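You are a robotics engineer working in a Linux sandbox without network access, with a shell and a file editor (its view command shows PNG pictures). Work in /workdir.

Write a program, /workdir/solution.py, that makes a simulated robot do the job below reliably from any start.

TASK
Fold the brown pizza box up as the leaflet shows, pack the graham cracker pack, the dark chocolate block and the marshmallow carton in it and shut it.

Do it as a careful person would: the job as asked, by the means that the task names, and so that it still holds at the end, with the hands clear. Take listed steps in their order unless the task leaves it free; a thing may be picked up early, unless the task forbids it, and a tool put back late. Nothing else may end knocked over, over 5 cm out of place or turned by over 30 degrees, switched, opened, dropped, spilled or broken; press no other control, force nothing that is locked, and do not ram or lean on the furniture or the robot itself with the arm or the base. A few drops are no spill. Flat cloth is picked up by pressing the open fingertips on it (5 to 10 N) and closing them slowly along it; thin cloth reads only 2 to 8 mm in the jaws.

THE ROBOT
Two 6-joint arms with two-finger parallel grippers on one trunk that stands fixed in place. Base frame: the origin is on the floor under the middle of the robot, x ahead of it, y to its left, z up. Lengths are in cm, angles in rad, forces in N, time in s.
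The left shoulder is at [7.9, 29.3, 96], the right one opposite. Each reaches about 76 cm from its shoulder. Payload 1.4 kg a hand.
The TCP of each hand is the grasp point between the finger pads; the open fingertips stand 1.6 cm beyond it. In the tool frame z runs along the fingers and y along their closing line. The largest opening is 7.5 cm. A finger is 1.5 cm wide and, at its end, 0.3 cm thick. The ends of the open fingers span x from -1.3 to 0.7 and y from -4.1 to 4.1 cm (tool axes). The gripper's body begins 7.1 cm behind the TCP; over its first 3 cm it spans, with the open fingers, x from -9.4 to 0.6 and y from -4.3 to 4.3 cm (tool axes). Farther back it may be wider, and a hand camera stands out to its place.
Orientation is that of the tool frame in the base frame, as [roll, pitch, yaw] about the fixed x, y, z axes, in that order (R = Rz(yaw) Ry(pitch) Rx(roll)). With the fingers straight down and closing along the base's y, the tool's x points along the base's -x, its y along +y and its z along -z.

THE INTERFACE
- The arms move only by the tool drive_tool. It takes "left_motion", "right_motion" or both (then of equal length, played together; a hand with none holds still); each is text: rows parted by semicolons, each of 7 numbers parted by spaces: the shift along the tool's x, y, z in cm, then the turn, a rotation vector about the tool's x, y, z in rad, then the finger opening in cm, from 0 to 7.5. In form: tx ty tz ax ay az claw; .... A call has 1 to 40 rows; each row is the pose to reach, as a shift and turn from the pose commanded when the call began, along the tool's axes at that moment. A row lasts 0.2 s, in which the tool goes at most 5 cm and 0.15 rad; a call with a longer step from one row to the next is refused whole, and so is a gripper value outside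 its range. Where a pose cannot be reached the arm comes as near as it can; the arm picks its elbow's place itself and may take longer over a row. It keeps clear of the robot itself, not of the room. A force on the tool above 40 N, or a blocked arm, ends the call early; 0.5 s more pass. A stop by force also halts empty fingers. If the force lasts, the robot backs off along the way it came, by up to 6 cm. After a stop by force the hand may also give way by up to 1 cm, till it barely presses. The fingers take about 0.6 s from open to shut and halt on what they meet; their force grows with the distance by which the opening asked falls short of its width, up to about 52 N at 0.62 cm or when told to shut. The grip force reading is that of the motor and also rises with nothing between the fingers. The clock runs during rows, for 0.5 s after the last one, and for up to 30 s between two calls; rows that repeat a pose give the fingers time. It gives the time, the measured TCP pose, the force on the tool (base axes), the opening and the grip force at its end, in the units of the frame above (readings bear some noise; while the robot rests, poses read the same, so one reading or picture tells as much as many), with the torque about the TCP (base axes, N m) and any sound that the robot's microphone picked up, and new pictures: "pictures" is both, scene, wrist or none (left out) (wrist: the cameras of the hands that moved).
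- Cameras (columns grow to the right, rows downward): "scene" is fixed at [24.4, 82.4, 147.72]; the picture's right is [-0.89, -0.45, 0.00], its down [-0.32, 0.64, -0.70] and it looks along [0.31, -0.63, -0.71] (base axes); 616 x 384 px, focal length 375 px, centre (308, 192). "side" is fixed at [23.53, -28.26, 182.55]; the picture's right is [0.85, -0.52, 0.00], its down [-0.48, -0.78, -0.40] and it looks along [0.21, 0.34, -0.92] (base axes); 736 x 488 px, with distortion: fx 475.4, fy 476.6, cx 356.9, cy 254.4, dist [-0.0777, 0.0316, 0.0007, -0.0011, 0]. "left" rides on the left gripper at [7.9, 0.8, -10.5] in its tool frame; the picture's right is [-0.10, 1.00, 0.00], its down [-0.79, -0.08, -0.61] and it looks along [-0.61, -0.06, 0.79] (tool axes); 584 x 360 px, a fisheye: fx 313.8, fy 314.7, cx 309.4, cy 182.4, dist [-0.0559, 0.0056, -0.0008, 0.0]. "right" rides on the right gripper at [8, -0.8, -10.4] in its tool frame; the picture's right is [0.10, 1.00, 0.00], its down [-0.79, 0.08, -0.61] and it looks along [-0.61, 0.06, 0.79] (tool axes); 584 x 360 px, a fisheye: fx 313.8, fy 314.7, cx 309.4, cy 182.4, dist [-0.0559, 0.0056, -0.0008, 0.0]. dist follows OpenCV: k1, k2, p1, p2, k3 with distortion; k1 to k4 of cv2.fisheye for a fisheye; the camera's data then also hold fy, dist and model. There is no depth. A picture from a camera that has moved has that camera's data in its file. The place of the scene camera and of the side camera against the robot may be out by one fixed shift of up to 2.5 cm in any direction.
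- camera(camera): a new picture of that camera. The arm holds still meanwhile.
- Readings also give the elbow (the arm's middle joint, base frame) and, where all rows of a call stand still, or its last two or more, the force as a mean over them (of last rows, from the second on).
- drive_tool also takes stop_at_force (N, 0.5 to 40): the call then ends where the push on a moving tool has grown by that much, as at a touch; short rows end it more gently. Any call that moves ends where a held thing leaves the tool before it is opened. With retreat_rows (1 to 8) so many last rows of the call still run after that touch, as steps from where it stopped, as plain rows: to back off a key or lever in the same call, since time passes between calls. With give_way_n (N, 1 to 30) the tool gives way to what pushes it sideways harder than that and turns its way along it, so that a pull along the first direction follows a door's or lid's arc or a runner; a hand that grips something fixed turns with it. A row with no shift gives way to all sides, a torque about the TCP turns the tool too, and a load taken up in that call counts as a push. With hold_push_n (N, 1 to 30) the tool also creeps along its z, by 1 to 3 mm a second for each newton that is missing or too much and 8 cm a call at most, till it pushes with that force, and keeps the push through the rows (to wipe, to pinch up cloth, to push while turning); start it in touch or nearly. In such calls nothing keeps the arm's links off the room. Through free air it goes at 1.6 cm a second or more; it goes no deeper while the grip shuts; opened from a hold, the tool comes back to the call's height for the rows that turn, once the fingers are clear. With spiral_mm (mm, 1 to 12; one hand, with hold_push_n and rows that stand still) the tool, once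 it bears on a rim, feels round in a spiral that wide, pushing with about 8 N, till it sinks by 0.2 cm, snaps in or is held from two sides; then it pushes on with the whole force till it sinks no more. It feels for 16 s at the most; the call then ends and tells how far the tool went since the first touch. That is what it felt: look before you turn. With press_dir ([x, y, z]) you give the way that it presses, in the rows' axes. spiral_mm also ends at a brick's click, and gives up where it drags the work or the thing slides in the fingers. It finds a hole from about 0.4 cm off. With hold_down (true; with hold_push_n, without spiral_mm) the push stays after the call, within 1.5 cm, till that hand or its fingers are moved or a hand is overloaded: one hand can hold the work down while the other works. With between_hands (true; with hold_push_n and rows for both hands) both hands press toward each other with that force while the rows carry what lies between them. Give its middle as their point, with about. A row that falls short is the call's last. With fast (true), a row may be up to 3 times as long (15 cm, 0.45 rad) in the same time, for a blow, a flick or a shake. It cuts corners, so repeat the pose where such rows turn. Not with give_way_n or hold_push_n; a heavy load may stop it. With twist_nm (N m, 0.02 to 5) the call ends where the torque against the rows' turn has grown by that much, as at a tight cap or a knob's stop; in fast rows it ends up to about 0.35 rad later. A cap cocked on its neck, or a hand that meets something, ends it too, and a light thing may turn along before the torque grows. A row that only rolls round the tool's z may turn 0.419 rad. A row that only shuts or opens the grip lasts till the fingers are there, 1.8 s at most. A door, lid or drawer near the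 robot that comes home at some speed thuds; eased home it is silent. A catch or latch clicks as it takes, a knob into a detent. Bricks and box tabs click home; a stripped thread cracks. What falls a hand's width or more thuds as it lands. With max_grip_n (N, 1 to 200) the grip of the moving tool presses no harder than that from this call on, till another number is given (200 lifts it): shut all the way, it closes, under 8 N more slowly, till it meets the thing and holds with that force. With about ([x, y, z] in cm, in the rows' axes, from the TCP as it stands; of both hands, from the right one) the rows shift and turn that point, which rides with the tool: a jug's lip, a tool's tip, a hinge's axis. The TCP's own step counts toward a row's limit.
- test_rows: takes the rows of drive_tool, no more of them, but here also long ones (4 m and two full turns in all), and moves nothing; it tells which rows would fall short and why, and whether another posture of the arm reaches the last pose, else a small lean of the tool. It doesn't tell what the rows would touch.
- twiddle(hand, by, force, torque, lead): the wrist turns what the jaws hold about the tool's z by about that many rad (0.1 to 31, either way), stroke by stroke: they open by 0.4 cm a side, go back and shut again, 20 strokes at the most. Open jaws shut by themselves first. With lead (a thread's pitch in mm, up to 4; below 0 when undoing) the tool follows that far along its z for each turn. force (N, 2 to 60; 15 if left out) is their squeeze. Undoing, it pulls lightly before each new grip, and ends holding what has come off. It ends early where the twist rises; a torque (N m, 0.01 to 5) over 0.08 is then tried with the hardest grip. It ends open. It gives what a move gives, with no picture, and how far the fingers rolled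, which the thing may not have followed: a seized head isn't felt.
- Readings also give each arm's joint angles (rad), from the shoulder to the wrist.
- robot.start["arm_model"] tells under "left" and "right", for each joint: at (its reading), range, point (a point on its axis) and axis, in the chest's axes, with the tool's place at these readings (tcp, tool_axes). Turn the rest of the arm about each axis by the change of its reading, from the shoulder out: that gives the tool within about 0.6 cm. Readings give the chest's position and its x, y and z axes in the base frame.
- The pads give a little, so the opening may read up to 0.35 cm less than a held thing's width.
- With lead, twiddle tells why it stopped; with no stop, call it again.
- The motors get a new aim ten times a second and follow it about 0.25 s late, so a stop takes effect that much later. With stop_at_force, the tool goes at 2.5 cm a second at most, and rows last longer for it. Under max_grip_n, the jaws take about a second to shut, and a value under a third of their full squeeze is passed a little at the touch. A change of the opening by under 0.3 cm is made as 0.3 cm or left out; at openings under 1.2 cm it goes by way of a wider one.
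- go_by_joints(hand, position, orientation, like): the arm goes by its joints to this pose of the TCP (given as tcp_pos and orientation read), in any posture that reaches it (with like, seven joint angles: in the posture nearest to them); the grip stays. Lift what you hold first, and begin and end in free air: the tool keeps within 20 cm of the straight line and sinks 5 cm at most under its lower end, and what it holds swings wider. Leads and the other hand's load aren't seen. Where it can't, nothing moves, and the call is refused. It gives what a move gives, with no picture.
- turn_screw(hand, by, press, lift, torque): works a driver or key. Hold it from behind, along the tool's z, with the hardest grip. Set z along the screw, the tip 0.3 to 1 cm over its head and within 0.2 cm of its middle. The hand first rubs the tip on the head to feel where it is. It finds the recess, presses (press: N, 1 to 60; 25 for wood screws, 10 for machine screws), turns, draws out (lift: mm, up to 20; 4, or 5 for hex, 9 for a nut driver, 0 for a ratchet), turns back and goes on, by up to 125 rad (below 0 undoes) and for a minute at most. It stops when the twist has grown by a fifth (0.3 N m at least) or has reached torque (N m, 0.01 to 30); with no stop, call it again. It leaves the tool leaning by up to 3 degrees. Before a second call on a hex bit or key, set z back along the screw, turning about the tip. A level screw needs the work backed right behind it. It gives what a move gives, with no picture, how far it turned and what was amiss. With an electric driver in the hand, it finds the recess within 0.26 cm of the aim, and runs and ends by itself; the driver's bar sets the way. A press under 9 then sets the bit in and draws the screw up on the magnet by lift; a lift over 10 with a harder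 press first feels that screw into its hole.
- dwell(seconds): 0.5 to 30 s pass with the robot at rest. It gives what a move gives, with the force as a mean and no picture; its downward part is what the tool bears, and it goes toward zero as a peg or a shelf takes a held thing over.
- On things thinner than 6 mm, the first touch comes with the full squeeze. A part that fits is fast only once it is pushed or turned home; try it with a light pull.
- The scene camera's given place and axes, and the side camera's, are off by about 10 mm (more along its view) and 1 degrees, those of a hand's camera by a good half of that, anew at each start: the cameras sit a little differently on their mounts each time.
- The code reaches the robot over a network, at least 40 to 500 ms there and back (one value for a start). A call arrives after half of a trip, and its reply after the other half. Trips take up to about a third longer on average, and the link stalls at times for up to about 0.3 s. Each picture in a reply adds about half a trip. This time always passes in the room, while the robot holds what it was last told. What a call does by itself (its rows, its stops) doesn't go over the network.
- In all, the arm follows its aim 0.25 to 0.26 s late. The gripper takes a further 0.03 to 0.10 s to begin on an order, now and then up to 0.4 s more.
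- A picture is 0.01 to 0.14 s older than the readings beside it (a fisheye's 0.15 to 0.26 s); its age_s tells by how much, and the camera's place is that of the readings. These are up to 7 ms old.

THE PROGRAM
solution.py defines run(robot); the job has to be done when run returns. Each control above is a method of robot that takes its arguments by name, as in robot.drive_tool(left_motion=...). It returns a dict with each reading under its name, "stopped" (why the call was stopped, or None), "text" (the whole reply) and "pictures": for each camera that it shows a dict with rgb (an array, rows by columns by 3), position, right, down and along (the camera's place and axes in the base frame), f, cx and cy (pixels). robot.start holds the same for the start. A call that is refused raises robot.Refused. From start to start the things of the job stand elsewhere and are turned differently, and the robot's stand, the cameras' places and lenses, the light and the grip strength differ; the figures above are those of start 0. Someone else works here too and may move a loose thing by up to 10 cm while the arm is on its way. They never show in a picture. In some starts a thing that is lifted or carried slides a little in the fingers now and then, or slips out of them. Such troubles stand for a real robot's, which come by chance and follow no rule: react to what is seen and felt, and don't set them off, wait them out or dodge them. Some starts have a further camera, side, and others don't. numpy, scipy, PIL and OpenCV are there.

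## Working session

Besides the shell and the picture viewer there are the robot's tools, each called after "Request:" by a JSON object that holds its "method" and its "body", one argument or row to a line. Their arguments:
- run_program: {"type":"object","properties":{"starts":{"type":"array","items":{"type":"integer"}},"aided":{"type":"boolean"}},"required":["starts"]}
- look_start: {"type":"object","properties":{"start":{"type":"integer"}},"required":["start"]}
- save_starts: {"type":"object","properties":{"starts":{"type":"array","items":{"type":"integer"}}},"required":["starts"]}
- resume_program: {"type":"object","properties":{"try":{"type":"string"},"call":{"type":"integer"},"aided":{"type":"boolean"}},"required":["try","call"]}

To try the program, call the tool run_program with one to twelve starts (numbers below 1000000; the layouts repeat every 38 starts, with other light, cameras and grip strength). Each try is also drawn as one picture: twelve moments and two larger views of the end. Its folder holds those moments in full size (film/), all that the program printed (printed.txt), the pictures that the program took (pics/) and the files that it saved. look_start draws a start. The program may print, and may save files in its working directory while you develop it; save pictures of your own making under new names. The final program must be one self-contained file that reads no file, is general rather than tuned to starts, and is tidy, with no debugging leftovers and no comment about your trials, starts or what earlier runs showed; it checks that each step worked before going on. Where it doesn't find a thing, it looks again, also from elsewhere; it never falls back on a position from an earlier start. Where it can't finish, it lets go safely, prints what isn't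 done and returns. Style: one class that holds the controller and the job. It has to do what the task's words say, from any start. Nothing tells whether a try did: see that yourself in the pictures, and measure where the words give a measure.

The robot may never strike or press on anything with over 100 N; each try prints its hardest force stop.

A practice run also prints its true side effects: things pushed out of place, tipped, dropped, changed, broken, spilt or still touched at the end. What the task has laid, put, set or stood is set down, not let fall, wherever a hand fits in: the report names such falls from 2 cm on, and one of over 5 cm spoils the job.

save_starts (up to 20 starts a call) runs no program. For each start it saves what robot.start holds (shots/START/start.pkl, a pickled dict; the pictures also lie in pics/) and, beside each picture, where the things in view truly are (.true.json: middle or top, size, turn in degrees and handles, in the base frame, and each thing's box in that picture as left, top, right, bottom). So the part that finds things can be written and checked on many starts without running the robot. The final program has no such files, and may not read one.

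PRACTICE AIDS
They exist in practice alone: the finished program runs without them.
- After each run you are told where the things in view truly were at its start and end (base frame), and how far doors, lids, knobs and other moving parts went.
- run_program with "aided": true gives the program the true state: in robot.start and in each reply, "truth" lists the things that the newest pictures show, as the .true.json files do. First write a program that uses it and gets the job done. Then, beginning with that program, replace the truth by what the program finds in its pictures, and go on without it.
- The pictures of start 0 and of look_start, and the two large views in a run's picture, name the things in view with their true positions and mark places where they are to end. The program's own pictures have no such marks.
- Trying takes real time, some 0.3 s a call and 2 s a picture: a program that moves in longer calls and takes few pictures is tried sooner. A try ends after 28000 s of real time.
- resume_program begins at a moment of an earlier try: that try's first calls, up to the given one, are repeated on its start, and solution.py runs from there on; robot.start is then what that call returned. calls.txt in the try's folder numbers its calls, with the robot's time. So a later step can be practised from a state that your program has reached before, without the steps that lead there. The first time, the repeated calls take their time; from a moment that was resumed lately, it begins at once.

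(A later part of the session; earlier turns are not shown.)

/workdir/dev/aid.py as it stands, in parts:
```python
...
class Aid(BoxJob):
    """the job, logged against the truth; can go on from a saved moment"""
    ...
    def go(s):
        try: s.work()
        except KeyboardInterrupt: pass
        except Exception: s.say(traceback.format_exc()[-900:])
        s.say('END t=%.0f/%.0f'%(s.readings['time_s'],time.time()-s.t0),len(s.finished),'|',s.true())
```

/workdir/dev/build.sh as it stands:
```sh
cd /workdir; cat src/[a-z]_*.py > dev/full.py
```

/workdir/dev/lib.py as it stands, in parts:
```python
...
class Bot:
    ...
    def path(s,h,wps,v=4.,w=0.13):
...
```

```bash
cd /workdir; cat src/a_head.py src/b_view.py src/c_rig.py
```

```text
"""Folds a pizza box from its flat blank, packs three snacks in it and shuts it.

Lengths are in cm, forces in N, creases in degrees. The box's frame has its origin on the table under the
middle of the base, y toward the lid, x toward the far side and z up.
"""
from contextlib import suppress

import cv2
import numpy as np
from scipy.spatial import ConvexHull
from scipy.spatial.transform import Rotation

# ---------------------------------------------------------------- the robot

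HANDS = ('left', 'right')
OTHER = {'left': 'right', 'right': 'left'}
SIGN = {'left': -1, 'right': 1}
CHEST = np.array([6., 0, 96])
UPPER, FORE, WRIST, FLANGE = 26.4, (24.5, 6.0), 7.4, (4.4, 0.0, 16.63)
LOW = np.array([-2.58, -1.54, 0.035, -1.536, 0.035, -2.06])
HIGH = np.array([3.02, 2.06, 3.05, 1.536, 3.107, 2.06])
STIFF = np.array([80., 80, 80, 10, 10, 10])
FLEX = .1
MOST_LAG = 11.8
TOOL = np.array([[0., 0, 1], [0, 1, 0], [-1, 0, 0]])
TIP = np.array([-.05, 0, 1.6])
X, Y, Z = np.eye(3)
DOWN = np.diag([1., -1, -1])


def turn(axis, angle):
    """Rotation matrices about a coordinate axis."""
    c, s = np.cos(angle), np.sin(angle)
    i, j = (axis + 1) % 3, (axis + 2) % 3
    R = np.zeros(np.shape(angle) + (3, 3))
    R[..., axis, axis] = 1
    R[..., i, i], R[..., j, j], R[..., j, i], R[..., i, j] = c, c, s, -s
    return R


def rotation(vector):
    vector = np.array(vector, float)
    return Rotation.from_rotvec(vector.reshape(-1, 3)).as_matrix().reshape(vector.shape + (3,))


def rotvec(R):
    return Rotation.from_matrix(np.reshape(R, (-1, 3, 3))).as_rotvec().reshape(np.shape(R)[:-1])


def apply(R, v):
    return (R @ np.asarray(v, float)[..., None])[..., 0]


def length(v):
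    return np.linalg.norm(v, axis=-1)


def unit(v):
    return v / (length(v)[..., None] + 1e-12)


def grid(*values):
    """All combinations of the values, one flat array for each."""
    return [a.ravel().astype(float) for a in np.meshgrid(*values, indexing='ij')]


def leaning(lean, toward, camera):
    """Axes of a hand that points down, its camera at one bearing, and is then leaned toward another."""
    lean, toward, camera = np.radians(np.broadcast_arrays(lean, toward, camera))
    return turn(2, toward) @ turn(1, lean) @ turn(2, camera - toward) @ DOWN


def chain(hand, q):
    """TCP, tool axes, and each joint's origin and axis."""
    s = SIGN[hand]
    R0 = turn(2, s * q[..., 0])
    R1 = R0 @ turn(1, q[..., 1])
    R2 = R1 @ turn(1, q[..., 2] - np.pi / 2)
    R3 = R2 @ turn(1, q[..., 3])
    R = R3 @ turn(2, s * (np.pi / 2 - q[..., 4])) @ turn(0, s * q[..., 5]) @ TOOL
    shoulder = CHEST - 30 * s * Y + 2 * R0[..., 0]
    elbow = shoulder + UPPER * R1[..., 2]
    wrist = elbow + FORE[0] * R2[..., 0] + FORE[1] * R2[..., 2]
    flange = wrist + WRIST * R3[..., 0]
    origins = np.stack([shoulder - 2 * R0[..., 0], shoulder, elbow, wrist, flange, flange], -2)
    axes = np.stack([s * R0[..., 2], R0[..., 1], R0[..., 1], R0[..., 1], -s * R3[..., 2], s * R[..., 2]], -2)
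    return flange + apply(R, FLANGE), R, origins, axes


def inverse(hand, p, R):
    """Joint angles of a pose; beyond the reach, the elbow's angle falls far below its range."""
    s = SIGN[hand]
    w = p - apply(R, FLANGE) - CHEST + 30 * s * Y
    swing = np.arctan2(w[..., 1], w[..., 0])
    M = turn(2, -swing) @ R @ TOOL.T
    pitch = np.arctan2(-M[..., 2, 0], M[..., 0, 0])
    yaw = np.arcsin(np.clip(M[..., 1, 0], -1, 1))
    roll = np.arctan2(-M[..., 1, 2], M[..., 1, 1])
    out = np.hypot(w[..., 0], w[..., 1]) - 2 - WRIST * np.cos(pitch)
    up = w[..., 2] + WRIST * np.sin(pitch)
    fore = np.hypot(*FORE)
    c = (out ** 2 + up ** 2 - UPPER ** 2 - fore ** 2) / (2 * UPPER * fore)
    bend = np.arccos(np.clip(c, -1, 1))
    shoulder = np.arctan2(out, up) - np.arctan2(fore * np.sin(bend), UPPER + fore * np.cos(bend))
    elbow = bend + np.arctan2(FORE[1], FORE[0])
    wrist = pitch - shoulder - elbow + np.pi / 2
    return np.stack([s * swing, shoulder, np.where(c < 1, elbow, -c), wrist, np.pi / 2 - s * yaw, s * roll], -1)


def slack(q):
    """How far the joints are from their ends; a nearly straight elbow counts as an end."""
    return np.minimum(np.minimum(q - LOW, HIGH - q).min(-1), .5 * (q[..., 2] - .45))


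def finger_section(depth):
    """Least x, greatest x and thickness of a finger, so far behind its tip."""
    return -.8 - .78 * depth, .7 + 0 * depth, np.minimum(.3 + .23 * depth, 1.4)


def finger_balls():
    balls = []
    for depth, count in ((.3, 2), (1.2, 3), (2.4, 3), (3.8, 3), (5.4, 4), (7.2, 4)):
        low, high, thick = finger_section(depth)
        r = thick / 2 + .1
        balls += [(x, side * thick / 2, 1.6 - depth, r) for x in np.linspace(low + r, high - r, count) for side in (-1, 1)]
    return np.array(balls)


FINGERS = finger_balls()
PALM = np.array([(x, y, -9, 2.1) for x in (-7.4, -4.4, -1.4) for y in (-2.4, 2.4)] + [(-8.6, y, -6.4, 1.2) for y in (-4.6, 4.6)]
                + [(-4.4, 0, -13, 3.3), (3.5, 0, -12, 1.3), (8.7, 0, -12, 2.2)])
# balls round the links: how many joints lie before the link, the place in its frame, the radius
LINKS = np.array([(2, 0, 0, 13.2, 4.6), (2, 0, 0, 19.8, 4.6), (2, 0, -.5, 26.4, 5.2)] + [(3, x, 0, z, 4.1) for x, z in ((6, 4), (12, 6), (19, 5.6), (25, 6))]
                 + [(4, 1.8, 0, 1, 4.5), (4, 5, 0, 7.3, 3.3), (4, 8.5, 0, 7.3, 3.4), (4, 7.4, 0, 2.5, 3.2), (4, 7.4, 0, -1, 3.4)])
RADII = np.r_[FINGERS[:, 3], PALM[:, 3], LINKS[:, 4]]
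IS_FINGER = np.arange(len(RADII)) < len(FINGERS)
IS_ROOT = np.flatnonzero(FINGERS[:, 2] < -3)
LANDMARKS = [0, len(FINGERS) + len(PALM) - 1, len(RADII) - 1]
# the costs of a plan
EASY, COLLIDING, HOPELESS = 6, 20, 40


def arm_balls(hand, q, gap):
    """Middles of the balls, with RADII, that wrap the fingers, the hand and the arm."""
    p, R, origins, _ = chain(hand, q)
    joint = LINKS[:, 0].astype(int) - 1
    pitches = (np.cumsum(q[..., 1:4], -1) - [0, np.pi / 2, np.pi / 2])[..., joint - 1]
    links = origins[..., joint, :] + apply(turn(1, pitches), LINKS[:, 1:4]) @ turn(2, -SIGN[hand] * q[..., 0])
    spread = np.r_[np.sign(FINGERS[:, 1]), np.zeros(len(PALM))][:, None] * Y / 2
    local = np.r_[FINGERS, PALM][:, :3] + np.asarray(gap, float)[..., None, None] * spread
    return np.concatenate([p[..., None, :] + local @ np.swapaxes(R, -1, -2), links], -2)


def distance_to_block(points, block):
    middle, R, half = block
    d = np.abs((points - middle) @ R) - half
    return length(np.maximum(d, 0)) + np.minimum(d.max(-1), 0)


TRUNK = [(np.array([0, 0, 87.]), np.eye(3), np.array([16, 45, 2.5])), (np.array([-6, 0, 100.]), np.eye(3), np.array([8, 8, 60.]))]

# ---------------------------------------------------------------- the blank

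CARD = .3


def mirrored(outline, x=1, y=1):
    return (np.array(outline) * [x, y])[::x * y]


def rectangle(half_width, start, end):
    return np.array([(-half_width, start), (half_width, start), (half_width, end), (-half_width, end)])


SIDE = [(8.65, -8.82), (14.15, -8.82), (14.15, 8.82), (8.65, 8.82)]
EAR = [(8.95, 8.82), (14.0, 8.82), (14.0, 12.9), (13.1, 14.7), (8.95, 14.7)]
WING = [(8.17, 15.3), (9.3, 15.75), (10.9, 17.1), (12.2, 18.9), (12.95, 20.6), (12.95, 29.7), (8.17, 31.4)]
# name: parent, the way from its crease to its free edge, the crease's place along that way, outline; all lying flat
PANELS = {
    'base': (None, Y, 0, rectangle(8.65, -9.15, 9.15)),
    'near side': ('base', -X, 8.65, mirrored(SIDE, x=-1)),
    'far side': ('base', X, 8.65, mirrored(SIDE)),
    'near front ear': ('near side', -Y, 8.82, mirrored(EAR, -1, -1)),
    'far front ear': ('far side', -Y, 8.82, mirrored(EAR, y=-1)),
    'near back ear': ('near side', Y, 8.82, mirrored(EAR, x=-1)),
    'far back ear': ('far side', Y, 8.82, mirrored(EAR)),
    'front wall': ('base', -Y, 9.15, rectangle(8.75, -14.66, -9.15)),
    'wall top': ('front wall', -Y, 14.66, rectangle(8.3, -15.34, -14.66)),
    'inner wall': ('wall top', -Y, 15.34, rectangle(8.25, -20.8, -15.34)),
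    'back wall': ('base', Y, 9.16, rectangle(8.75, 9.16, 14.67)),
    'lid': ('back wall', Y, 14.67, rectangle(8.3, 14.67, 32)),
    'near wing': ('lid', -X, 8.17, mirrored(WING, x=-1)),
    'far wing': ('lid', X, 8.17, mirrored(WING)),
    'lid flap': ('lid', Y, 32, np.array([(-7.7, 32), (7.7, 32), (6.6, 36.8), (-6.6, 36.8)]))}


def panel_frames(folds):
    """For each panel, R and t that take a point of its middle plane, as it lay flat, to the box's frame."""
    frames = {}
    for name, (parent, out, crease, _) in PANELS.items():
        if parent is None:
            frames[name] = np.eye(3), CARD / 2 * Z
            continue
        R = turn(int(out[0] != 0), (out[1] - out[0]) * np.radians(folds[name]))
        Rp, tp = frames[parent]
        frames[name] = Rp @ R, tp + Rp @ (crease * (out - R @ out))
    return frames


def width_of(name):
    _, out, crease, outline = PANELS[name]
    return (outline @ out[:2]).max() - crease


def hinge_of(name, place=0.):
    """A point on a flap's crease in the flat blank, so far from the middle of its free edge."""
    _, out, crease, outline = PANELS[name]
    along = np.cross(Z, out)
    edge = outline[outline @ out[:2] > crease + width_of(name) - .01]
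    return crease * out + np.multiply.outer(edge.mean(0) @ along[:2] + place, along) + CARD / 2 * Z


def pinching(name, states, point, bearing, finger):
    """Fingertip places and axes, for each state (second axis), of hands (first axis) that pinch a panel.

    The fingertips are at a point of the flat blank and come from a bearing in its plane.
    """
    R, t = map(np.array, zip(*(panel_frames(folds)[name] for folds in states)))
    flat = turn(2, np.radians(bearing)) @ turn(1, np.pi / 2) @ turn(2, finger * np.pi / 2) @ DOWN
    return apply(R, np.asarray(point, float)[..., None, :]) + t, R @ flat[..., None, :, :]


def outside(outline, points):
    """How far points lie outside a convex outline; below zero within it."""
    along = np.roll(outline, -1, 0) - outline
    normals = unit(np.c_[along[:, 1], -along[:, 0]])
    return (points[..., :2] @ normals.T - (outline * normals).sum(1)).max(-1)


def finger_rims(gap, finger, depth):
    """Points on the long edges of both fingers, or of the one on that side, from the middle of the tip."""
    low, high, thick = finger_section(depth)
    return np.concatenate([np.c_[x, side * (gap / 2 + y), 1.6 - depth] for x in (low, high) for y in (0 * thick, thick)
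                           for side in ((finger,) if finger else (-1, 1))]) - TIP - finger * gap / 2 * Y


def just_touching(name, folds, tip, R, gap, away, finger=0):
    """Shifts fingertips along `away` to where the fingers (both, or the one on that side) just touch a panel."""
    rims = finger_rims(gap, finger, np.arange(0, 6, .12))
    Rp, tp = panel_frames(folds)[name]
    shifts = np.arange(4, -2, -.05)
    points = (tip + rims @ R.T + shifts[:, None, None] * away - tp) @ Rp
    hit = ((np.abs(points[..., 2]) < CARD / 2 + .03) & (outside(PANELS[name][3], points) < 0)).any(1)
    return tip + away * (shifts[hit.argmax()] if hit.any() else 0)


LID = 'back wall', 'lid', 'lid flap'
FRONT = 'front wall', 'wall top', 'inner wall'
LID_OVER = 97, 23, -30
LIFT_GAP, EAR_GAP, HOOK_GAP = 5., 4., 1.6
# how far from its edge the inner finger stands while a flap is squeezed, how far the hand then rolls, and the places along the flap
SQUEEZES = {'near side': (6.7, 28, (0, -4, 4)), 'far side': (6.7, 28, (0, -4, 4)), 'inner wall': (5.6, 34, (-2, 2)), 'lid flap': (6, 30, (0, -3, 3))}
# where the blank is held down while a side is lifted, and while it is creased, each with a cost
LIFT_HOLDS = {'near side': [(3, 0, 0), (6, 0, .3), (4, 3, .5), (4, -3, .5)], 'far side': [(-1, 0, 0), (-3, 0, .2), (-2, -4, .5), (-2, 4, .5)]}
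CREASE_HOLDS = [(0, -13, 0), (0, 13, 0), (0, 18, .2), (0, -18, .2)]


def pad(gap, finger):
    """The middle of the inner edge of one fingertip, in the tool's frame."""
    return TIP + (np.asarray(finger) * gap / 2)[..., None] * Y


def straddling(out, skew, roll, pitch, finger):
    """Axes of a hand with one finger on the side `out`: turned about the vertical, leaned outward, then toward its camera."""
    bearing = np.arctan2(out[1], out[0]) + np.radians(skew) + finger * np.pi / 2
    return turn(2, bearing) @ turn(0, finger * np.radians(roll)) @ turn(1, np.radians(pitch)) @ DOWN


def lowest(R, gap=0, finger=0):
    """How far the lowest corner of the shut fingertips, or of one finger, lies under their middle."""
    return -(finger_rims(gap, finger, np.zeros(1)) @ R[2]).min()


def poor_catch(R, out):
    """A cost for a finger's pad that would ride over a flat edge, or hang over it, rather than catch it."""
    rims = np.array([(x, 0, -depth) for depth in (0, 4.) for x in finger_section(depth)[:2]]) @ np.swapaxes(R, -1, -2)
    lead, height = -(rims @ out), rims[..., 2]
    low = height[:, :2].argmin(1)
    rows = np.arange(len(R))
    lead, height = lead - lead[rows, low][:, None], height - height[rows, low][:, None]
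    blunt = np.where(height[rows, 1 - low] > .08, lead[rows, 1 - low] - .3 * height[rows, 1 - low], 0)
    overhang = (lead[:, 2:] / np.maximum(height[:, 2:], .1)).max(1)
    return (10 * np.maximum(blunt, 0)) ** 2 + (np.maximum(overhang, 0) / .2) ** 2


def overhang(R, way):
    """How far a finger's long edges lean that way, for each cm of height."""
    edges = np.array([(0, 0, -1), (-.78, 0, -1)]) @ np.swapaxes(R, -1, -2)
    return (edges @ way / np.maximum(edges[..., 2], .1)).max(-1)


# in the order of packing: half sizes; the middle's y in the box as it passes the rim, as it lands and at the end
SNACKS = {'dark chocolate block': (np.array([5.5, 1.9, .85]), (-3.7, -3.9, -3.9)),
          'marshmallow carton': (np.array([6, 1.9, 1.3]), (1.6, 1.6, -.7)),
          'graham cracker pack': (np.array([6.25, 2.7, 1.1]), (4.6, 5.5, 4.8))}


# ---------------------------------------------------------------- pictures

LEAFLET_SLOPE, LEAFLET_HALF = 1.1, np.array([21, 9.7, 13.3])
# the flat, convex plates of each thing: outlines and half thickness
PLATES = {'box': ([outline for *_, outline in PANELS.values()], CARD / 2), 'leaflet': ([rectangle(21, 0, 29.7)], .1),
          **{name: ([rectangle(half[0], -half[1], half[1])], half[2]) for name, (half, _) in SNACKS.items()}}
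# hues in degrees and least saturation
COLOURS = {'box': (-8, 16, .25), 'dark chocolate block': (65, 140, .15), 'marshmallow carton': (-75, -14, .15), 'graham cracker pack': (15, 45, .45)}
# the mix of red, green and blue that falls at a thing's edge, but not at a shadow's
TINTS = {'dark chocolate block': (-.9, 1.6, -.7), 'marshmallow carton': (1, -1.2, .3), **dict.fromkeys(('box', 'leaflet', 'graham cracker pack'), (1, 0, -.8))}
# everything that is estimated from pictures, and how well it is known at first
ARM_ERRORS = [.05] * 6 + [1] * 3 + [.02] * 3 + [.7] * 3 + [.02] * 3
UNKNOWNS = {'left': ARM_ERRORS, 'right': ARM_ERRORS, 'scene': [2] * 3 + [.02] * 3, 'side': [2] * 3 + [.02] * 3, 'shake': [.06] * 3 + [.003] * 3, 'table': [3],
< truncated lines 321-469 >
...ation']).as_matrix()
        return np.array(self.readings[hand + '_tcp_pos']), R

    def box_frame(self):
        return np.r_[self.box[:2], self.table], turn(2, self.box[2])

    def off_table(self, points):
        """A cost, without end, for pressing at points of the box's frame that the table does not bear."""
        origin, Rb = self.box_frame()
        return np.where(outside(self.top, origin + points @ Rb.T) > -1, np.inf, 0)

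    def mounting(self, hand):
        """R and t from the frame in which an arm is read to the room."""
        errors = self.value(hand)
        R = rotation(errors[9:12])
        return R, CHEST - R @ CHEST + errors[6:9]

    def tip(self, hand, at=TIP):
        """Where a point of the hand truly is, and the hand's axes, in the box's frame."""
        p, R = chain(hand, self.bent(hand, self.joints(hand)) + self.value(hand)[:6])[:2]
        (Rm, tm), (origin, Rb) = self.mounting(hand), self.box_frame()
        return (Rm @ (p + R @ at) + tm - origin) @ Rb, Rb.T @ Rm @ R

    def joints_for(self, hand, tips, R, at=TIP):
        """The readings with which a point of the hand is at these places of the box's frame."""
        (Rm, tm), (origin, Rb) = self.mounting(hand), self.box_frame()
        p = ((tips - apply(R, at)) @ Rb.T + origin - tm) @ Rm
        return inverse(hand, p, Rm.T @ Rb @ R) - self.value(hand)[:6]

    def yielding(self, hand, q, force, at=TIP):
        """How far the soft joints give way while a point of the hand pushes with a force."""
        p, R, origins, axes = chain(hand, q)
        levers = np.cross(axes, (p + apply(R, at))[..., None, :] - origins) / 100
        return apply(levers, apply(self.box_frame()[1], force)) * (1 + FLEX) / STIFF

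    @staticmethod
    def bearable(hand, q, lead):
        """The share of a lead of the command over the joints that does not count as a blocked arm."""
        return np.minimum(1, MOST_LAG / (length(chain(hand, q + lead)[0] - chain(hand, q)[0]) + 1e-6))

    def leading(self, hand, q, lead):
        return q + lead * self.bearable(hand, q, lead)[..., None]

    # ------------------------------------------------------------ planning

    def balls(self, hand, q, gap):
        Rm, tm = self.mounting(hand)
        return (arm_balls(hand, q + self.value(hand)[:6], gap) @ Rm.T + tm).astype(np.float32)

    def panel_blocks(self, folds):
        origin, Rb = self.box_frame()
        blocks = {}
        for name, (R, t) in panel_frames(folds).items():
            low, high = PANELS[name][3].min(0), PANELS[name][3].max(0)
            middle = R @ np.r_[(low + high) / 2, 0] + t
            if middle[2] > .6:
                blocks[name] = origin + Rb @ middle, Rb @ R, np.r_[high - low, CARD] / 2
        return blocks

    def room(self, balls, folds=None, touching=(), yielding=()):
        """Free space around an arm, less what it should keep; the fingers may touch the table and what is named."""
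        above = balls[..., 2] - RADII - self.table - .5
        least = np.minimum(above[..., ~IS_FINGER].min(-1), 2 * above[..., IS_ROOT].min(-1))
        for block in TRUNK:
            least = np.minimum(least, (distance_to_block(balls, block) - RADII)[..., :-len(LINKS)].min(-1) - 1)
            least = np.minimum(least, (distance_to_block(balls[..., -9:, :], block) - RADII[-9:]).min(-1))
        for name, block in {**self.things, **self.panel_blocks(folds or self.folds)}.items():
            free = distance_to_block(balls, block) - RADII - np.where(IS_FINGER, -.5, .5) + 3.5 * (name in yielding)
            least = np.minimum(least, (free[..., ~IS_FINGER] if name in touching else free).min(-1))
        return least

    @staticmethod
    def apart(a, b):
        """Free space between the balls of two arms, less what they should keep."""
        squares = (a * a).sum(-1)[..., :, None] + (b * b).sum(-1)[..., None, :] - 2 * a @ np.swapaxes(b, -1, -2)
        keep = (RADII + np.where(IS_FINGER, .4, 1)).astype(np.float32)
        return (np.sqrt(np.maximum(squares, 0)) - (keep[:, None] + keep)).min((-1, -2))

    def postures(self, hand, tips, R, gap, cost=0., states=(None,), touching=(), force=(0, 0, 0), at=TIP, best=250, stepwise=False, yielding=()):
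        """Ranks unlike ways to hold the hand (first axis) on a path (second axis); gives their numbers, costs and balls.

        The hand keeps clear of the box in all the states, or stepwise in the one for each place of the path.
        """
        q = self.joints_for(hand, np.asarray(tips, float), R if R.ndim == 4 else R[:, None], at)
        lead = self.yielding(hand, q, force, at)
        share = self.bearable(hand, q, lead)
        margin = np.minimum(slack(q), slack(q + lead * share[..., None])).min(1)
        cost = cost + 25 * (1 - share.min(1)) ** 2 + 4 * np.maximum(0, 1 - margin / .2) ** 2 + np.where(margin < .03, np.inf, 0)
        kept = np.argsort(cost)[:1200]
        kept = kept[cost[kept] < HOPELESS]
        if not len(kept):
            return kept, cost[kept], np.zeros((0, q.shape[1], len(RADII), 3))
        balls = self.balls(hand, q[kept], gap)
        free = np.min([self.room(balls[:, k:k + 1] if stepwise else balls, folds, touching, yielding).min(1) for k, folds in enumerate(states)], 0)
        cost = cost[kept] + self.tightness(free, 2)
        order = np.argsort(cost)
        kinds = (balls[order][:, [0, -1]][:, :, LANDMARKS] // 3).reshape(len(order), -1)
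        order = order[np.sort(np.unique(kinds, axis=0, return_index=True)[1])][:best]
        return kept[order], cost[order], balls[order]

    @staticmethod
    def tightness(free, ample):
        return 4 * np.maximum(0, 1 - free / ample) ** 2 + np.where(free < 0, COLLIDING, 0)

    def best_pair(self, first, second):
        """The cheapest two postures in which each arm goes its path clear of the other, that stands at its path's end."""
        best, (numbers, costs, others) = (HOPELESS, None, None), second
        for number, cost, balls in zip(*first):
            totals, free = cost + costs, np.full(len(costs), 3.)
            for mine, theirs in [(k, -1) for k in range(len(balls))[::-1]] + [(-1, k) for k in range(others.shape[1] - 1)]:
                left = totals + self.tightness(free, 3) < best[0]
                free[left] = np.minimum(free[left], self.apart(balls[mine], others[left, theirs]))
            totals += self.tightness(free, 3)
            if totals.min(initial=np.inf) < best[0]:
                best = totals.min(), number, numbers[totals.argmin()]
        return best

    @staticmethod
    def cheapest(options):
        return min(options, key=lambda option: option[0], default=(np.inf,))

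    def route(self, hand, goal, gap):
        """Joint angles that lead through free air to the goal, or None."""
        start, other = self.joints(hand), OTHER[hand]
        still = self.balls(other, self.joints(other), self.gap[other])

        def free(q):
            balls = self.balls(hand, q, gap)
            return np.minimum(np.minimum(self.room(balls), self.apart(balls, still)), balls[..., 0, 2] - self.table - 1)

        def line(a, b):
            return np.linspace(a, b, 2 + int(np.abs(b - a).max() / .06))[1:]

        def passes(path):
            near = np.minimum(ends[0] + 4 * length(path - start), ends[1] + 4 * length(path - goal))
            return (free(path) > np.minimum(2, near) - .3).all()

        ends = free(np.array([start, goal]))
        if ends[1] < -.5:
            return None
        if passes(line(start, goal)):
            return line(start, goal)
        for spread in (.15, .3, .6):
            vias = start + self.chance.random((300, 1)) * (goal - start) + self.chance.normal(0, spread, (300, 6))
            vias = vias[(slack(vias) > .05) & (free(vias) > 3)]
            for via in vias[np.argsort(length(vias - start) + length(vias - goal))][:60]:
                path = np.r_[line(start, via), line(via, goal)]
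                if passes(path):
                    return path
        return None

    # ------------------------------------------------------------ moving

    def take_bearing(self, hand):
        """Makes the pose that the arm is commanded to known, by commanding one."""
        p, R = self.read_pose(hand)
        self.call('go_by_joints', hand=hand, position=[float(v) for v in p + .5 * Z], like=self.readings[hand + '_joint angles'],
                  orientation=self.readings[hand + '_orientation'])
        self.aim[hand] = p + .5 * Z, R

    def drive(self, hand, q, gaps, speed, **options):
        """Commands the poses of these joint angles, one after the other, at about `speed` cm a row."""
        (p0, R0), gap0, rows = self.aim.get(hand) or self.read_pose(hand), self.gap[hand] or self.readings[hand + '_finger_gap'], []
        for p, R, gap in zip(*chain(hand, q)[:2], np.broadcast_to(gaps, len(q))):
            swing = rotvec(R0.T @ R)
            count = int(max(length(p - p0) / speed, length(swing) / min(.14, speed / 15), min(4, abs(gap - gap0) / speed / 1.5))) + 1
            rows += [(p0 + t * (p - p0), R0 @ rotation(t * swing), gap and gap0 + t * (gap - gap0)) for t in np.arange(1, count + 1) / count]
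            p0, R0, gap0 = p, R, gap
        for first in range(0, len(rows), 40):
            part = rows[first:first + 40]
            known = hand in self.aim
            p0, R0 = self.aim.pop(hand, None) or self.read_pose(hand)
            text = '; '.join(' '.join(f'{v:.4f}' for v in (*(p - p0) @ R0, *rotvec(R0.T @ R), gap)) for p, R, gap in part)
            reply = self.call('drive_tool', **{hand + '_motion': text}, **options)
            self.gap[hand] = part[-1][2]
            if reply['stopped'] or 'out of reach' in reply['text']:
                raise RuntimeError(f'the {hand} arm stopped: {reply["stopped"] or "out of reach"}')
            if known:
                self.aim[hand] = part[-1][:2]

    def move(self, hand, tips, R, gap, force=(0, 0, 0), at=TIP, speed=3., **options):
        """Takes a point of the hand through places of the box's frame, pushing there with a force."""
        q = self.joints_for(hand, np.atleast_2d(np.array(tips, float)), R, at)
        if slack(q).min() < -.05:
            raise RuntimeError(f'the {hand} arm cannot reach')
        self.drive(hand, np.clip(self.leading(hand, q, self.yielding(hand, q, force, at)), LOW, HIGH), gap, speed, **options)

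    def shove(self, hand, tips, R, gap, at, forces, frames, limits, speed=.8):
        """Pushes through places one at a time, learning from each miss what more force it takes, in turning frames."""
        learnt = np.zeros(3)
        for tip, axes, force, frame, limit in zip(tips, np.broadcast_to(R, (len(tips), 3, 3)), forces, frames, np.array(limits)):
            for _ in range(3):
                learnt = np.clip(learnt, -limit, limit)
                self.move(hand, tip, axes, gap, force + frame @ learnt, at, speed)
                give = self.yielding(hand, self.joints(hand), np.eye(3), at)
                miss = tip - self.tip(hand, at)[0]
                learnt = learnt + .8 * np.linalg.solve(100 / (1 + FLEX) * (give * STIFF) @ give.T, miss) @ frame
                if miss @ frame[:, 2] < 1.2:
                    break
        return force + frame @ np.clip(learnt, -limit, limit)

    def travel(self, hand, goal, gap):
        """Goes through free air, empty-handed, to these joint angles; the other arm makes way if it has to."""
        if hand not in self.aim:
            self.take_bearing(hand)
        path = self.route(hand, goal, max(gap, self.gap[hand]))
        if path is None and OTHER[hand] not in self.busy:
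            self.busy.add(hand)
            self.park(OTHER[hand])
            self.busy.discard(hand)
            path = self.route(hand, goal, max(gap, self.gap[hand]))
        if path is None:
            raise RuntimeError(f'no free way for the {hand} arm')
        self.drive(hand, np.r_[path[(len(path) - 1) % 2::2], [goal]], gap, 4.8, max_grip_n=200)

    def choose_parking(self):
        """For each arm, the resting posture that hides the least of the table from the fixed cameras."""
        swing, shoulder = grid((-.5, -.8, -1.1, -1.4), (-.1, -.45, -.8))
        q = np.c_[swing, shoulder, 1.7 - .5 * shoulder, np.tile([1.3, 1.57, -.45], (len(swing), 1))]
        spots = np.transpose(grid(range(24, 66, 4), range(-36, 52, 4), self.table))
        for hand in HANDS:
            balls = self.balls(hand, q, 7.5)
            cost = 9 * (self.room(balls) < 1) - .03 * (swing + shoulder)
            for camera in self.fixed:
                eye = self.cameras[camera]['pose'][0]
                cost += (length(np.cross(balls[:, :, None] - eye, unit(spots - eye))) < RADII[:, None]).any(1).mean(1)
            self.parked[hand] = q[cost.argmin()]

    def park(self, *hands):
        for hand in hands:
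            if length(self.joints(hand) - self.parked[hand]) > .2:
                self.travel(hand, self.parked[hand], self.gap[hand])

    def hover(self, hand, tip, R, gap, at=TIP, thing='box'):
        """Goes to a place over the work, and checks from there that it still lies where it did."""
        self.travel(hand, self.joints_for(hand, np.array(tip, float), R, at), gap)
        self.assume(thing, doubt=(.3, .3, .012) if thing == 'box' else (.8, .8, .1))
        if self.fit(self.picture(hand), thing) < 0:
            raise RuntimeError(f'the {thing} is not where it was')

    def withdraw(self, hand, height=9):
        """Lifts a hand off the work, slantwise if the other arm is in the way."""
        (tip, R), other = self.tip(hand), OTHER[hand]
        ways = np.c_[(*grid((0, -3, 3, -6, 6), (0, -3, 3, -6, 6)), np.full(25, max(height - tip[2], 2)))]
        q = self.joints_for(hand, tip + Z + np.multiply.outer([.3, .6, 1], ways - Z), R)
        balls = self.balls(hand, q, self.gap[hand])
        free = np.minimum(self.apart(balls, self.balls(other, self.joints(other), self.gap[other])), self.room(balls) + 1)
        way = ways[(np.minimum(np.minimum(free, 20 * slack(q)), 2).min(0) - .05 * length(ways)).argmax()]
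        self.move(hand, [tip + .8 * Z, tip + way], R, self.gap[hand])
        self.busy.discard(hand)

    def release(self):
        """Sets down and lets go of whatever the hands hold, and lifts them clear."""
        self.call('dwell', seconds=.5)
        for hand in sorted(HANDS, key=lambda hand: hand in self.busy):
            (tip, R), width = self.tip(hand), self.readings[hand + '_finger_gap']
            if tip[2] > 26 or length(self.joints(hand) - self.parked[hand]) < .2:
                continue
            if not self.gap[hand] and width > 3:
                with suppress(RuntimeError):
                    self.move(hand, np.r_[tip[:2], .8], R, 0, speed=1, stop_at_force=10)
            with suppress(RuntimeError):
                self.drive(hand, self.joints(hand)[None], min(7.5, width + 2.5), .5)
            with suppress(RuntimeError):
                self.withdraw(hand, tip[2] + 8)
        self.busy.clear()
```

```bash
cd /workdir; bash dev/build.sh; cat > solution.py <<'E'
import sys
sys.path.insert(0,'/workdir/dev')
from aid import *
def run(robot):
    Aid(robot).go()
E
sed -n 1,30p src/b_view.py | cut -c1-220; echo ......; sed -n 1,58p src/c_rig.py
```

```text
# ---------------------------------------------------------------- pictures

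LEAFLET_SLOPE, LEAFLET_HALF = 1.1, np.array([21, 9.7, 13.3])
# the flat, convex plates of each thing: outlines and half thickness
PLATES = {'box': ([outline for *_, outline in PANELS.values()], CARD / 2), 'leaflet': ([rectangle(21, 0, 29.7)], .1),
          **{name: ([rectangle(half[0], -half[1], half[1])], half[2]) for name, (half, _) in SNACKS.items()}}
# hues in degrees and least saturation
COLOURS = {'box': (-8, 16, .25), 'dark chocolate block': (65, 140, .15), 'marshmallow carton': (-75, -14, .15), 'graham cracker pack': (15, 45, .45)}
# the mix of red, green and blue that falls at a thing's edge, but not at a shadow's
TINTS = {'dark chocolate block': (-.9, 1.6, -.7), 'marshmallow carton': (1, -1.2, .3), **dict.fromkeys(('box', 'leaflet', 'graham cracker pack'), (1, 0, -.8))}
# everything that is estimated from pictures, and how well it is known at first
ARM_ERRORS = [.05] * 6 + [1] * 3 + [.02] * 3 + [.7] * 3 + [.02] * 3
UNKNOWNS = {'left': ARM_ERRORS, 'right': ARM_ERRORS, 'scene': [2] * 3 + [.02] * 3, 'side': [2] * 3 + [.02] * 3, 'shake': [.06] * 3 + [.003] * 3, 'table': [3],
            **dict.fromkeys(PLATES, [0] * 3), **dict.fromkeys(PANELS, [0])}
SLOTS = {name: np.arange(end - len(errors), end) for (name, errors), end in zip(UNKNOWNS.items(), np.cumsum([*map(len, UNKNOWNS.values())]))}


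def rim_samples(outlines, step=.6):
    """Evenly spaced points round plates: the plate's number, the point and the way out."""
    samples = []
    for number, outline in enumerate(outlines):
        for a, b in zip(outline, np.roll(outline, -1, 0)):
            count, along = int(length(b - a) / step), unit(b - a)
            samples += [(number, (*(a + t * (b - a)), 0), (along[1], -along[0], 0)) for t in (np.arange(count) + .5) / max(count, 1)]
    return [np.array(column) for column in zip(*samples)]


RIMS = {thing: rim_samples(outlines) for thing, (outlines, _) in PLATES.items()}
......

class BoxJob:
    """Moves the arms, keeps track of the box and the things round it, and does the job."""

    def __init__(self, robot):
        self.robot = robot
        self.readings = dict(robot.start)
        self.chance = np.random.default_rng(0)
        self.state = np.zeros(sum(map(len, SLOTS.values())))
        self.spread = np.diag(np.concatenate([*UNKNOWNS.values()]) ** 2.)
        self.state[SLOTS['table']] = CHEST[2] - 22
        self.top = rectangle(80, 17, 110)[::-1, ::-1]
        self.cameras = {camera: self.develop(camera, picture) for camera, picture in robot.start['pictures'].items() if camera not in HANDS}
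        self.fixed, self.mounts = list(self.cameras), {}
        for hand in HANDS:
            (p, R), (position, axes) = self.read_pose(hand), pose_of(robot.start['pictures'][hand])
            self.mounts[hand] = (position - p) @ R, R.T @ axes
        self.parked = {}
        self.found, self.packed, self.locked, self.finished = set(), set(), set(), set()
        self.aim, self.busy, self.heard = {}, set(), ''
        self.gap = {hand: min(7.5, self.readings[hand + '_finger_gap']) for hand in HANDS}

    # ------------------------------------------------------------ frames and readings

    @property
    def box(self):
        return self.value('box')

    @property
    def table(self):
        return self.value('table')[0]

    @property
    def folds(self):
        return {name: self.state[SLOTS[name][0]] for name in PANELS}

    @property
    def things(self):
        """Blocks round the leaflet and the snacks that have been found."""
        halves = {name: SNACKS[name][0] if name in SNACKS else LEAFLET_HALF for name in self.found}
        return {name: (np.r_[self.value(name)[:2], self.table + half[2] + CARD * (name in self.packed)], turn(2, self.value(name)[2]), half) for name, half in halves.items()}

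    def call(self, control, **arguments):
        try:
            reply = getattr(self.robot, control)(**arguments)
        except self.robot.Refused as refusal:
            raise RuntimeError(f'{control} was refused: {refusal}')
        self.readings.update(reply)
        self.heard += ' '.join(line for line in reply['text'].splitlines() if line.startswith('heard'))
        return reply

    def joints(self, hand):
        return np.delete(self.readings[hand + '_joint angles'], 2)

    def bent(self, hand, q):
        """The joints' readings, with what the gears give under the load behind the motors."""
        return q - FLEX * (inverse(hand, *self.aim[hand]) - q) if hand in self.aim else q
```

```bash
cd /workdir; cat src/k_job.py
```

```text
    # ------------------------------------------------------------ making room

    def course(self, thing, goal, shares):
        """Rotations and shifts, in the box's frame, that take a thing these shares of its way to a goal."""
        start, (origin, Rb) = self.value(thing), self.box_frame()
        middle, way = (np.r_[start[:2], self.table] - origin) @ Rb, np.r_[(goal - start)[:2], 0] @ Rb
        spins = turn(2, np.multiply(shares, goal[2] - start[2]))
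        return spins, middle - spins @ middle + np.outer(shares, way)

    def way_is_clear(self, thing, goal):
        """Tells if a thing can slide to a goal, and lie there on the table, without coming near anything else."""
        (R, t), (plate, local, _), (origin, Rb) = self.plates(thing), RIMS[thing], self.box_frame()
        spins, shifts = self.course(thing, goal, np.linspace(0, 1, 8))
        weight = (6 * Y if thing == 'box' else self.snack_pose(thing)[0])
        points = np.r_[[weight], ((apply(R[plate], local) + t[plate])[::2] - origin) @ Rb]
        points = (points @ np.swapaxes(spins, 1, 2) + shifts[:, None]) @ Rb.T + origin
        blocks = {**self.things, **({} if thing == 'box' else self.panel_blocks(self.folds))}
        gaps = [distance_to_block(points, block).min(1) for name, block in blocks.items() if name != thing and name not in self.packed]
        return outside(self.top, points[-1, 0]) < -4 and all(gap.min() > min(gap[0] - .1, 2) for gap in gaps)

    def plan_slide(self, thing, goal):
        """Chooses how to slide a thing: the box by a raised side if it has one, else under pressing fingertips."""
        walls = [side for side in LIFT_HOLDS if thing == 'box' and self.folds[side] > 55]
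        if walls:
            wall, place, pitch, finger = grid(range(len(walls)), (0, -4, 4), range(-40, 41, 10), (1, -1))
            out = np.array([PANELS[side][1] for side in walls])[wall.astype(int)]
            tips, gap = 8.75 * out + np.outer(place, Y) + 3 * Z, 3.5
            R, cost = straddling(out.T, 0, 2, pitch, finger), (pitch / 45) ** 2 + (place / 8) ** 2
        else:
            skew, pitch = grid(range(0, 360, 10), range(-20, 61, 5))
            spot, gap = (4 * Y + CARD * Z, 7) if thing == 'box' else (self.snack_pose(thing)[0] + PLATES[thing][1] * Z, 1.5)
            tips, R, cost = np.tile(spot, (len(skew), 1)), straddling(Y, skew, 0, pitch, 1), (pitch / 40) ** 2
        (spin,), (shift,) = self.course(thing, goal, [1])
        path = np.stack([tips + 7 * Z, tips, tips @ spin.T + shift, tips @ spin.T + shift + 7 * Z], 1)
        states = [self.folds] * 2 + [dict.fromkeys(PANELS, 0.) if thing == 'box' else self.folds] * 2
        options = []
        for hand in HANDS:
            numbers, costs, _ = self.postures(hand, path, np.stack([R, R, spin @ R, spin @ R], 1), gap, cost, states, [thing, *walls], best=1, stepwise=True)
            options += [(cost, hand, tips[i], R[i], gap, walls and walls[int(wall[i])]) for i, cost in zip(numbers, costs)]
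        return self.cheapest(options)

    def slide(self, thing, goal, hand, tip, R, gap, wall):
        spins, shifts = self.course(thing, goal, np.linspace(0, 1, 7))
        if wall:
            self.take_wall(hand, wall, tip, R, 0)
            self.move(hand, apply(spins, tip) + shifts + .1 * Z, spins @ R, 0, speed=1.5)
            self.assume(thing, goal, (1, 1, .05))
            return self.leave_wall(hand, tip, R)
        tip, press = tip + lowest(R, gap) * Z, 10 if thing == 'box' else 6
        tips = apply(spins, tip) + shifts
        self.park(OTHER[hand])
        self.hover(hand, tip + 7 * Z, R, gap, thing=thing)
        self.move(hand, [tip + Z, tip, tip], R, gap, np.outer([0, 0, -press], Z), speed=1.5)
        self.move(hand, tips, spins @ R, gap, press * (.4 * unit(tips[-1] - tips[0]) - Z), speed=1.2)
        self.move(hand, [tips[-1], tips[-1] + 7 * Z], spins[-1] @ R, gap, speed=1.5)
        self.assume(thing, goal, (1, 1, .05))

    def better_place(self, thing, planner, ideal, cost):
        """A place at which a plan is easier, near the ideal one and the present one, and how to slide the thing there."""
        start, scale = self.value(thing), np.array([4, 8, .25])
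        goals = np.transpose(grid(np.arange(30, 55, 2), np.arange(-40, 29, 3), np.arange(-.6, .91, .15) if thing == 'box' else start[2]))
        goals = goals[np.argsort(length((goals - ideal) / scale) + .4 * length((goals - start) / scale) + self.chance.random(len(goals)) / 2)]
        best, tried = (min(cost - 3, HOPELESS), None), 0
        for goal in (goal for goal in goals if self.way_is_clear(thing, goal)):
            effort, *slide = self.plan_slide(thing, goal)
            if effort < COLLIDING:
                self.state[SLOTS[thing]] = goal
                best = self.cheapest([best, (planner()[0], (goal, *slide))])
                self.state[SLOTS[thing]] = start
                tried += 1
            if best[1] and best[0] < EASY - 2 + tried / 3 or tried > (12 if best[0] < COLLIDING - 2 else 150):
                break
        return best[1]

    def arrange(self, thing, planner, ideal):
        """Gives a planner's choice, after sliding the thing to a better place if need be."""
        cost, *choice = planner()
        for slides in range(5):
            way = cost > EASY + 3 * slides and self.better_place(thing, planner, ideal, cost)
            if not way:
                break
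            self.attempt(self.slide, thing, *way)
            if thing == 'box':
                self.observe()
            else:
                self.seek(thing, self.overview())
            cost, *choice = planner()
        if cost >= HOPELESS:
            raise RuntimeError(f'the hands cannot get at the {thing}')
        return choice

    # ------------------------------------------------------------ the job

    def attempt(self, action, *arguments):
        try:
            action(*arguments)
        except RuntimeError as trouble:
            print(f'Starting this step afresh, as {trouble}.')
            self.release()

    def fold(self, *steps):
        """Takes steps till the last one is seen to have worked, each time the first whose crease is not bent enough.

        A step is: its crease, the least angle, the angles that it usually leaves, its planner and action, and a good place for the box.
        """
        tries = np.zeros(len(steps))
        while True:
            wanting = [self.folds[name] < least * (1 - .025 * count) for (name, least, *_), count in zip(steps, tries)]
            if not wanting[-1]:
                return
            number = max((k + 1 for k in range(len(steps)) if not wanting[k]), default=0)
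            name, _, hoped, planner, action, ideal = steps[number]
            tries[number] += 1
            if tries[number] > 5:
                raise RuntimeError(f'the {name} does not stay folded')
            choice = self.arrange('box', lambda: planner(name), ideal)
            before = {crease: self.folds[crease] for crease in hoped}
            self.attempt(action, name, *choice)
            self.observe([hoped, before, {crease: (hoped[crease] + before[crease]) / 2 for crease in hoped}])

    def chores(self):
        """What the job consists of, in the order of the leaflet."""
        middle, sides = (41, 8, 0), list(LIFT_HOLDS)

        def start(name):
            return name, 7, {name: 15}, self.plan_start, self.start_flap, middle

        def ear(name):
            return f'folding the {name}', self.fold, (name, 70, {name: 88, PANELS[name][0]: 88}, self.plan_ear, self.fold_ear, middle)

        def twist(name, least, angle, ideal):
            return f'folding the {name}', self.fold, (name, least, {name: angle, 'back wall': 30, 'lid': 9}, self.plan_twist, self.twist, ideal)

        return [('finding the things', self.survey),
                *((f'raising the {side}', self.fold, start(side), (side, 50, {side: 70}, self.plan_raise, self.raise_flap, middle)) for side in sides),
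                *((f'creasing the {side}', self.fold, (side, 83, {side: 88}, self.plan_crease, self.crease, middle)) for side in sides),
                ('loosening the inner wall', self.fold, start('inner wall')),
                ear('near front ear'), ear('far front ear'),
                ('locking the front wall', self.fold, start('inner wall'),
                 ('front wall', 30, dict(zip(FRONT, (52, 22, 33))), self.plan_front, self.roll_front, middle),
                 ('inner wall', 88, dict(zip(FRONT, (90, 80, 98))), self.plan_front, self.lock_front, middle)),
                ear('near back ear'), ear('far back ear'),
                ('raising the back wall', self.fold, start('lid flap'), ('back wall', 22, dict(zip(LID, (37, 9, 2))), self.plan_lid, self.raise_lid, middle)),
                twist('near wing', 83, 90, (44, 8, .1)), twist('far wing', 83, 90, (45, 7, .6)), twist('lid flap', 50, 66, (44, 8, .2)),
                ('setting the box to be packed', self.arrange, 'box', lambda: self.plan_shut('lid'), (43, 7, .1)),
                *((f'packing the {name}', self.pack_snack, name) for name in SNACKS),
                ('shutting the lid', self.fold, ('lid', 86, dict(zip(LID, (89, 92, 87))), self.plan_shut, self.shut_lid, (43, 7, .1)))]

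    def work(self):
        chores = self.chores()
        try:
            for what, action, *arguments in chores:
                if what not in self.finished:
                    action(*arguments)
                    self.finished.add(what)
        except RuntimeError as trouble:
            print(f'Giving up, as {trouble}. Not done: {", ".join(what for what, *_ in chores if what not in self.finished)}.')
            self.release()
        for hand in self.parked:
            with suppress(RuntimeError):
                self.park(hand)


def run(robot):
    BoxJob(robot).work()
```

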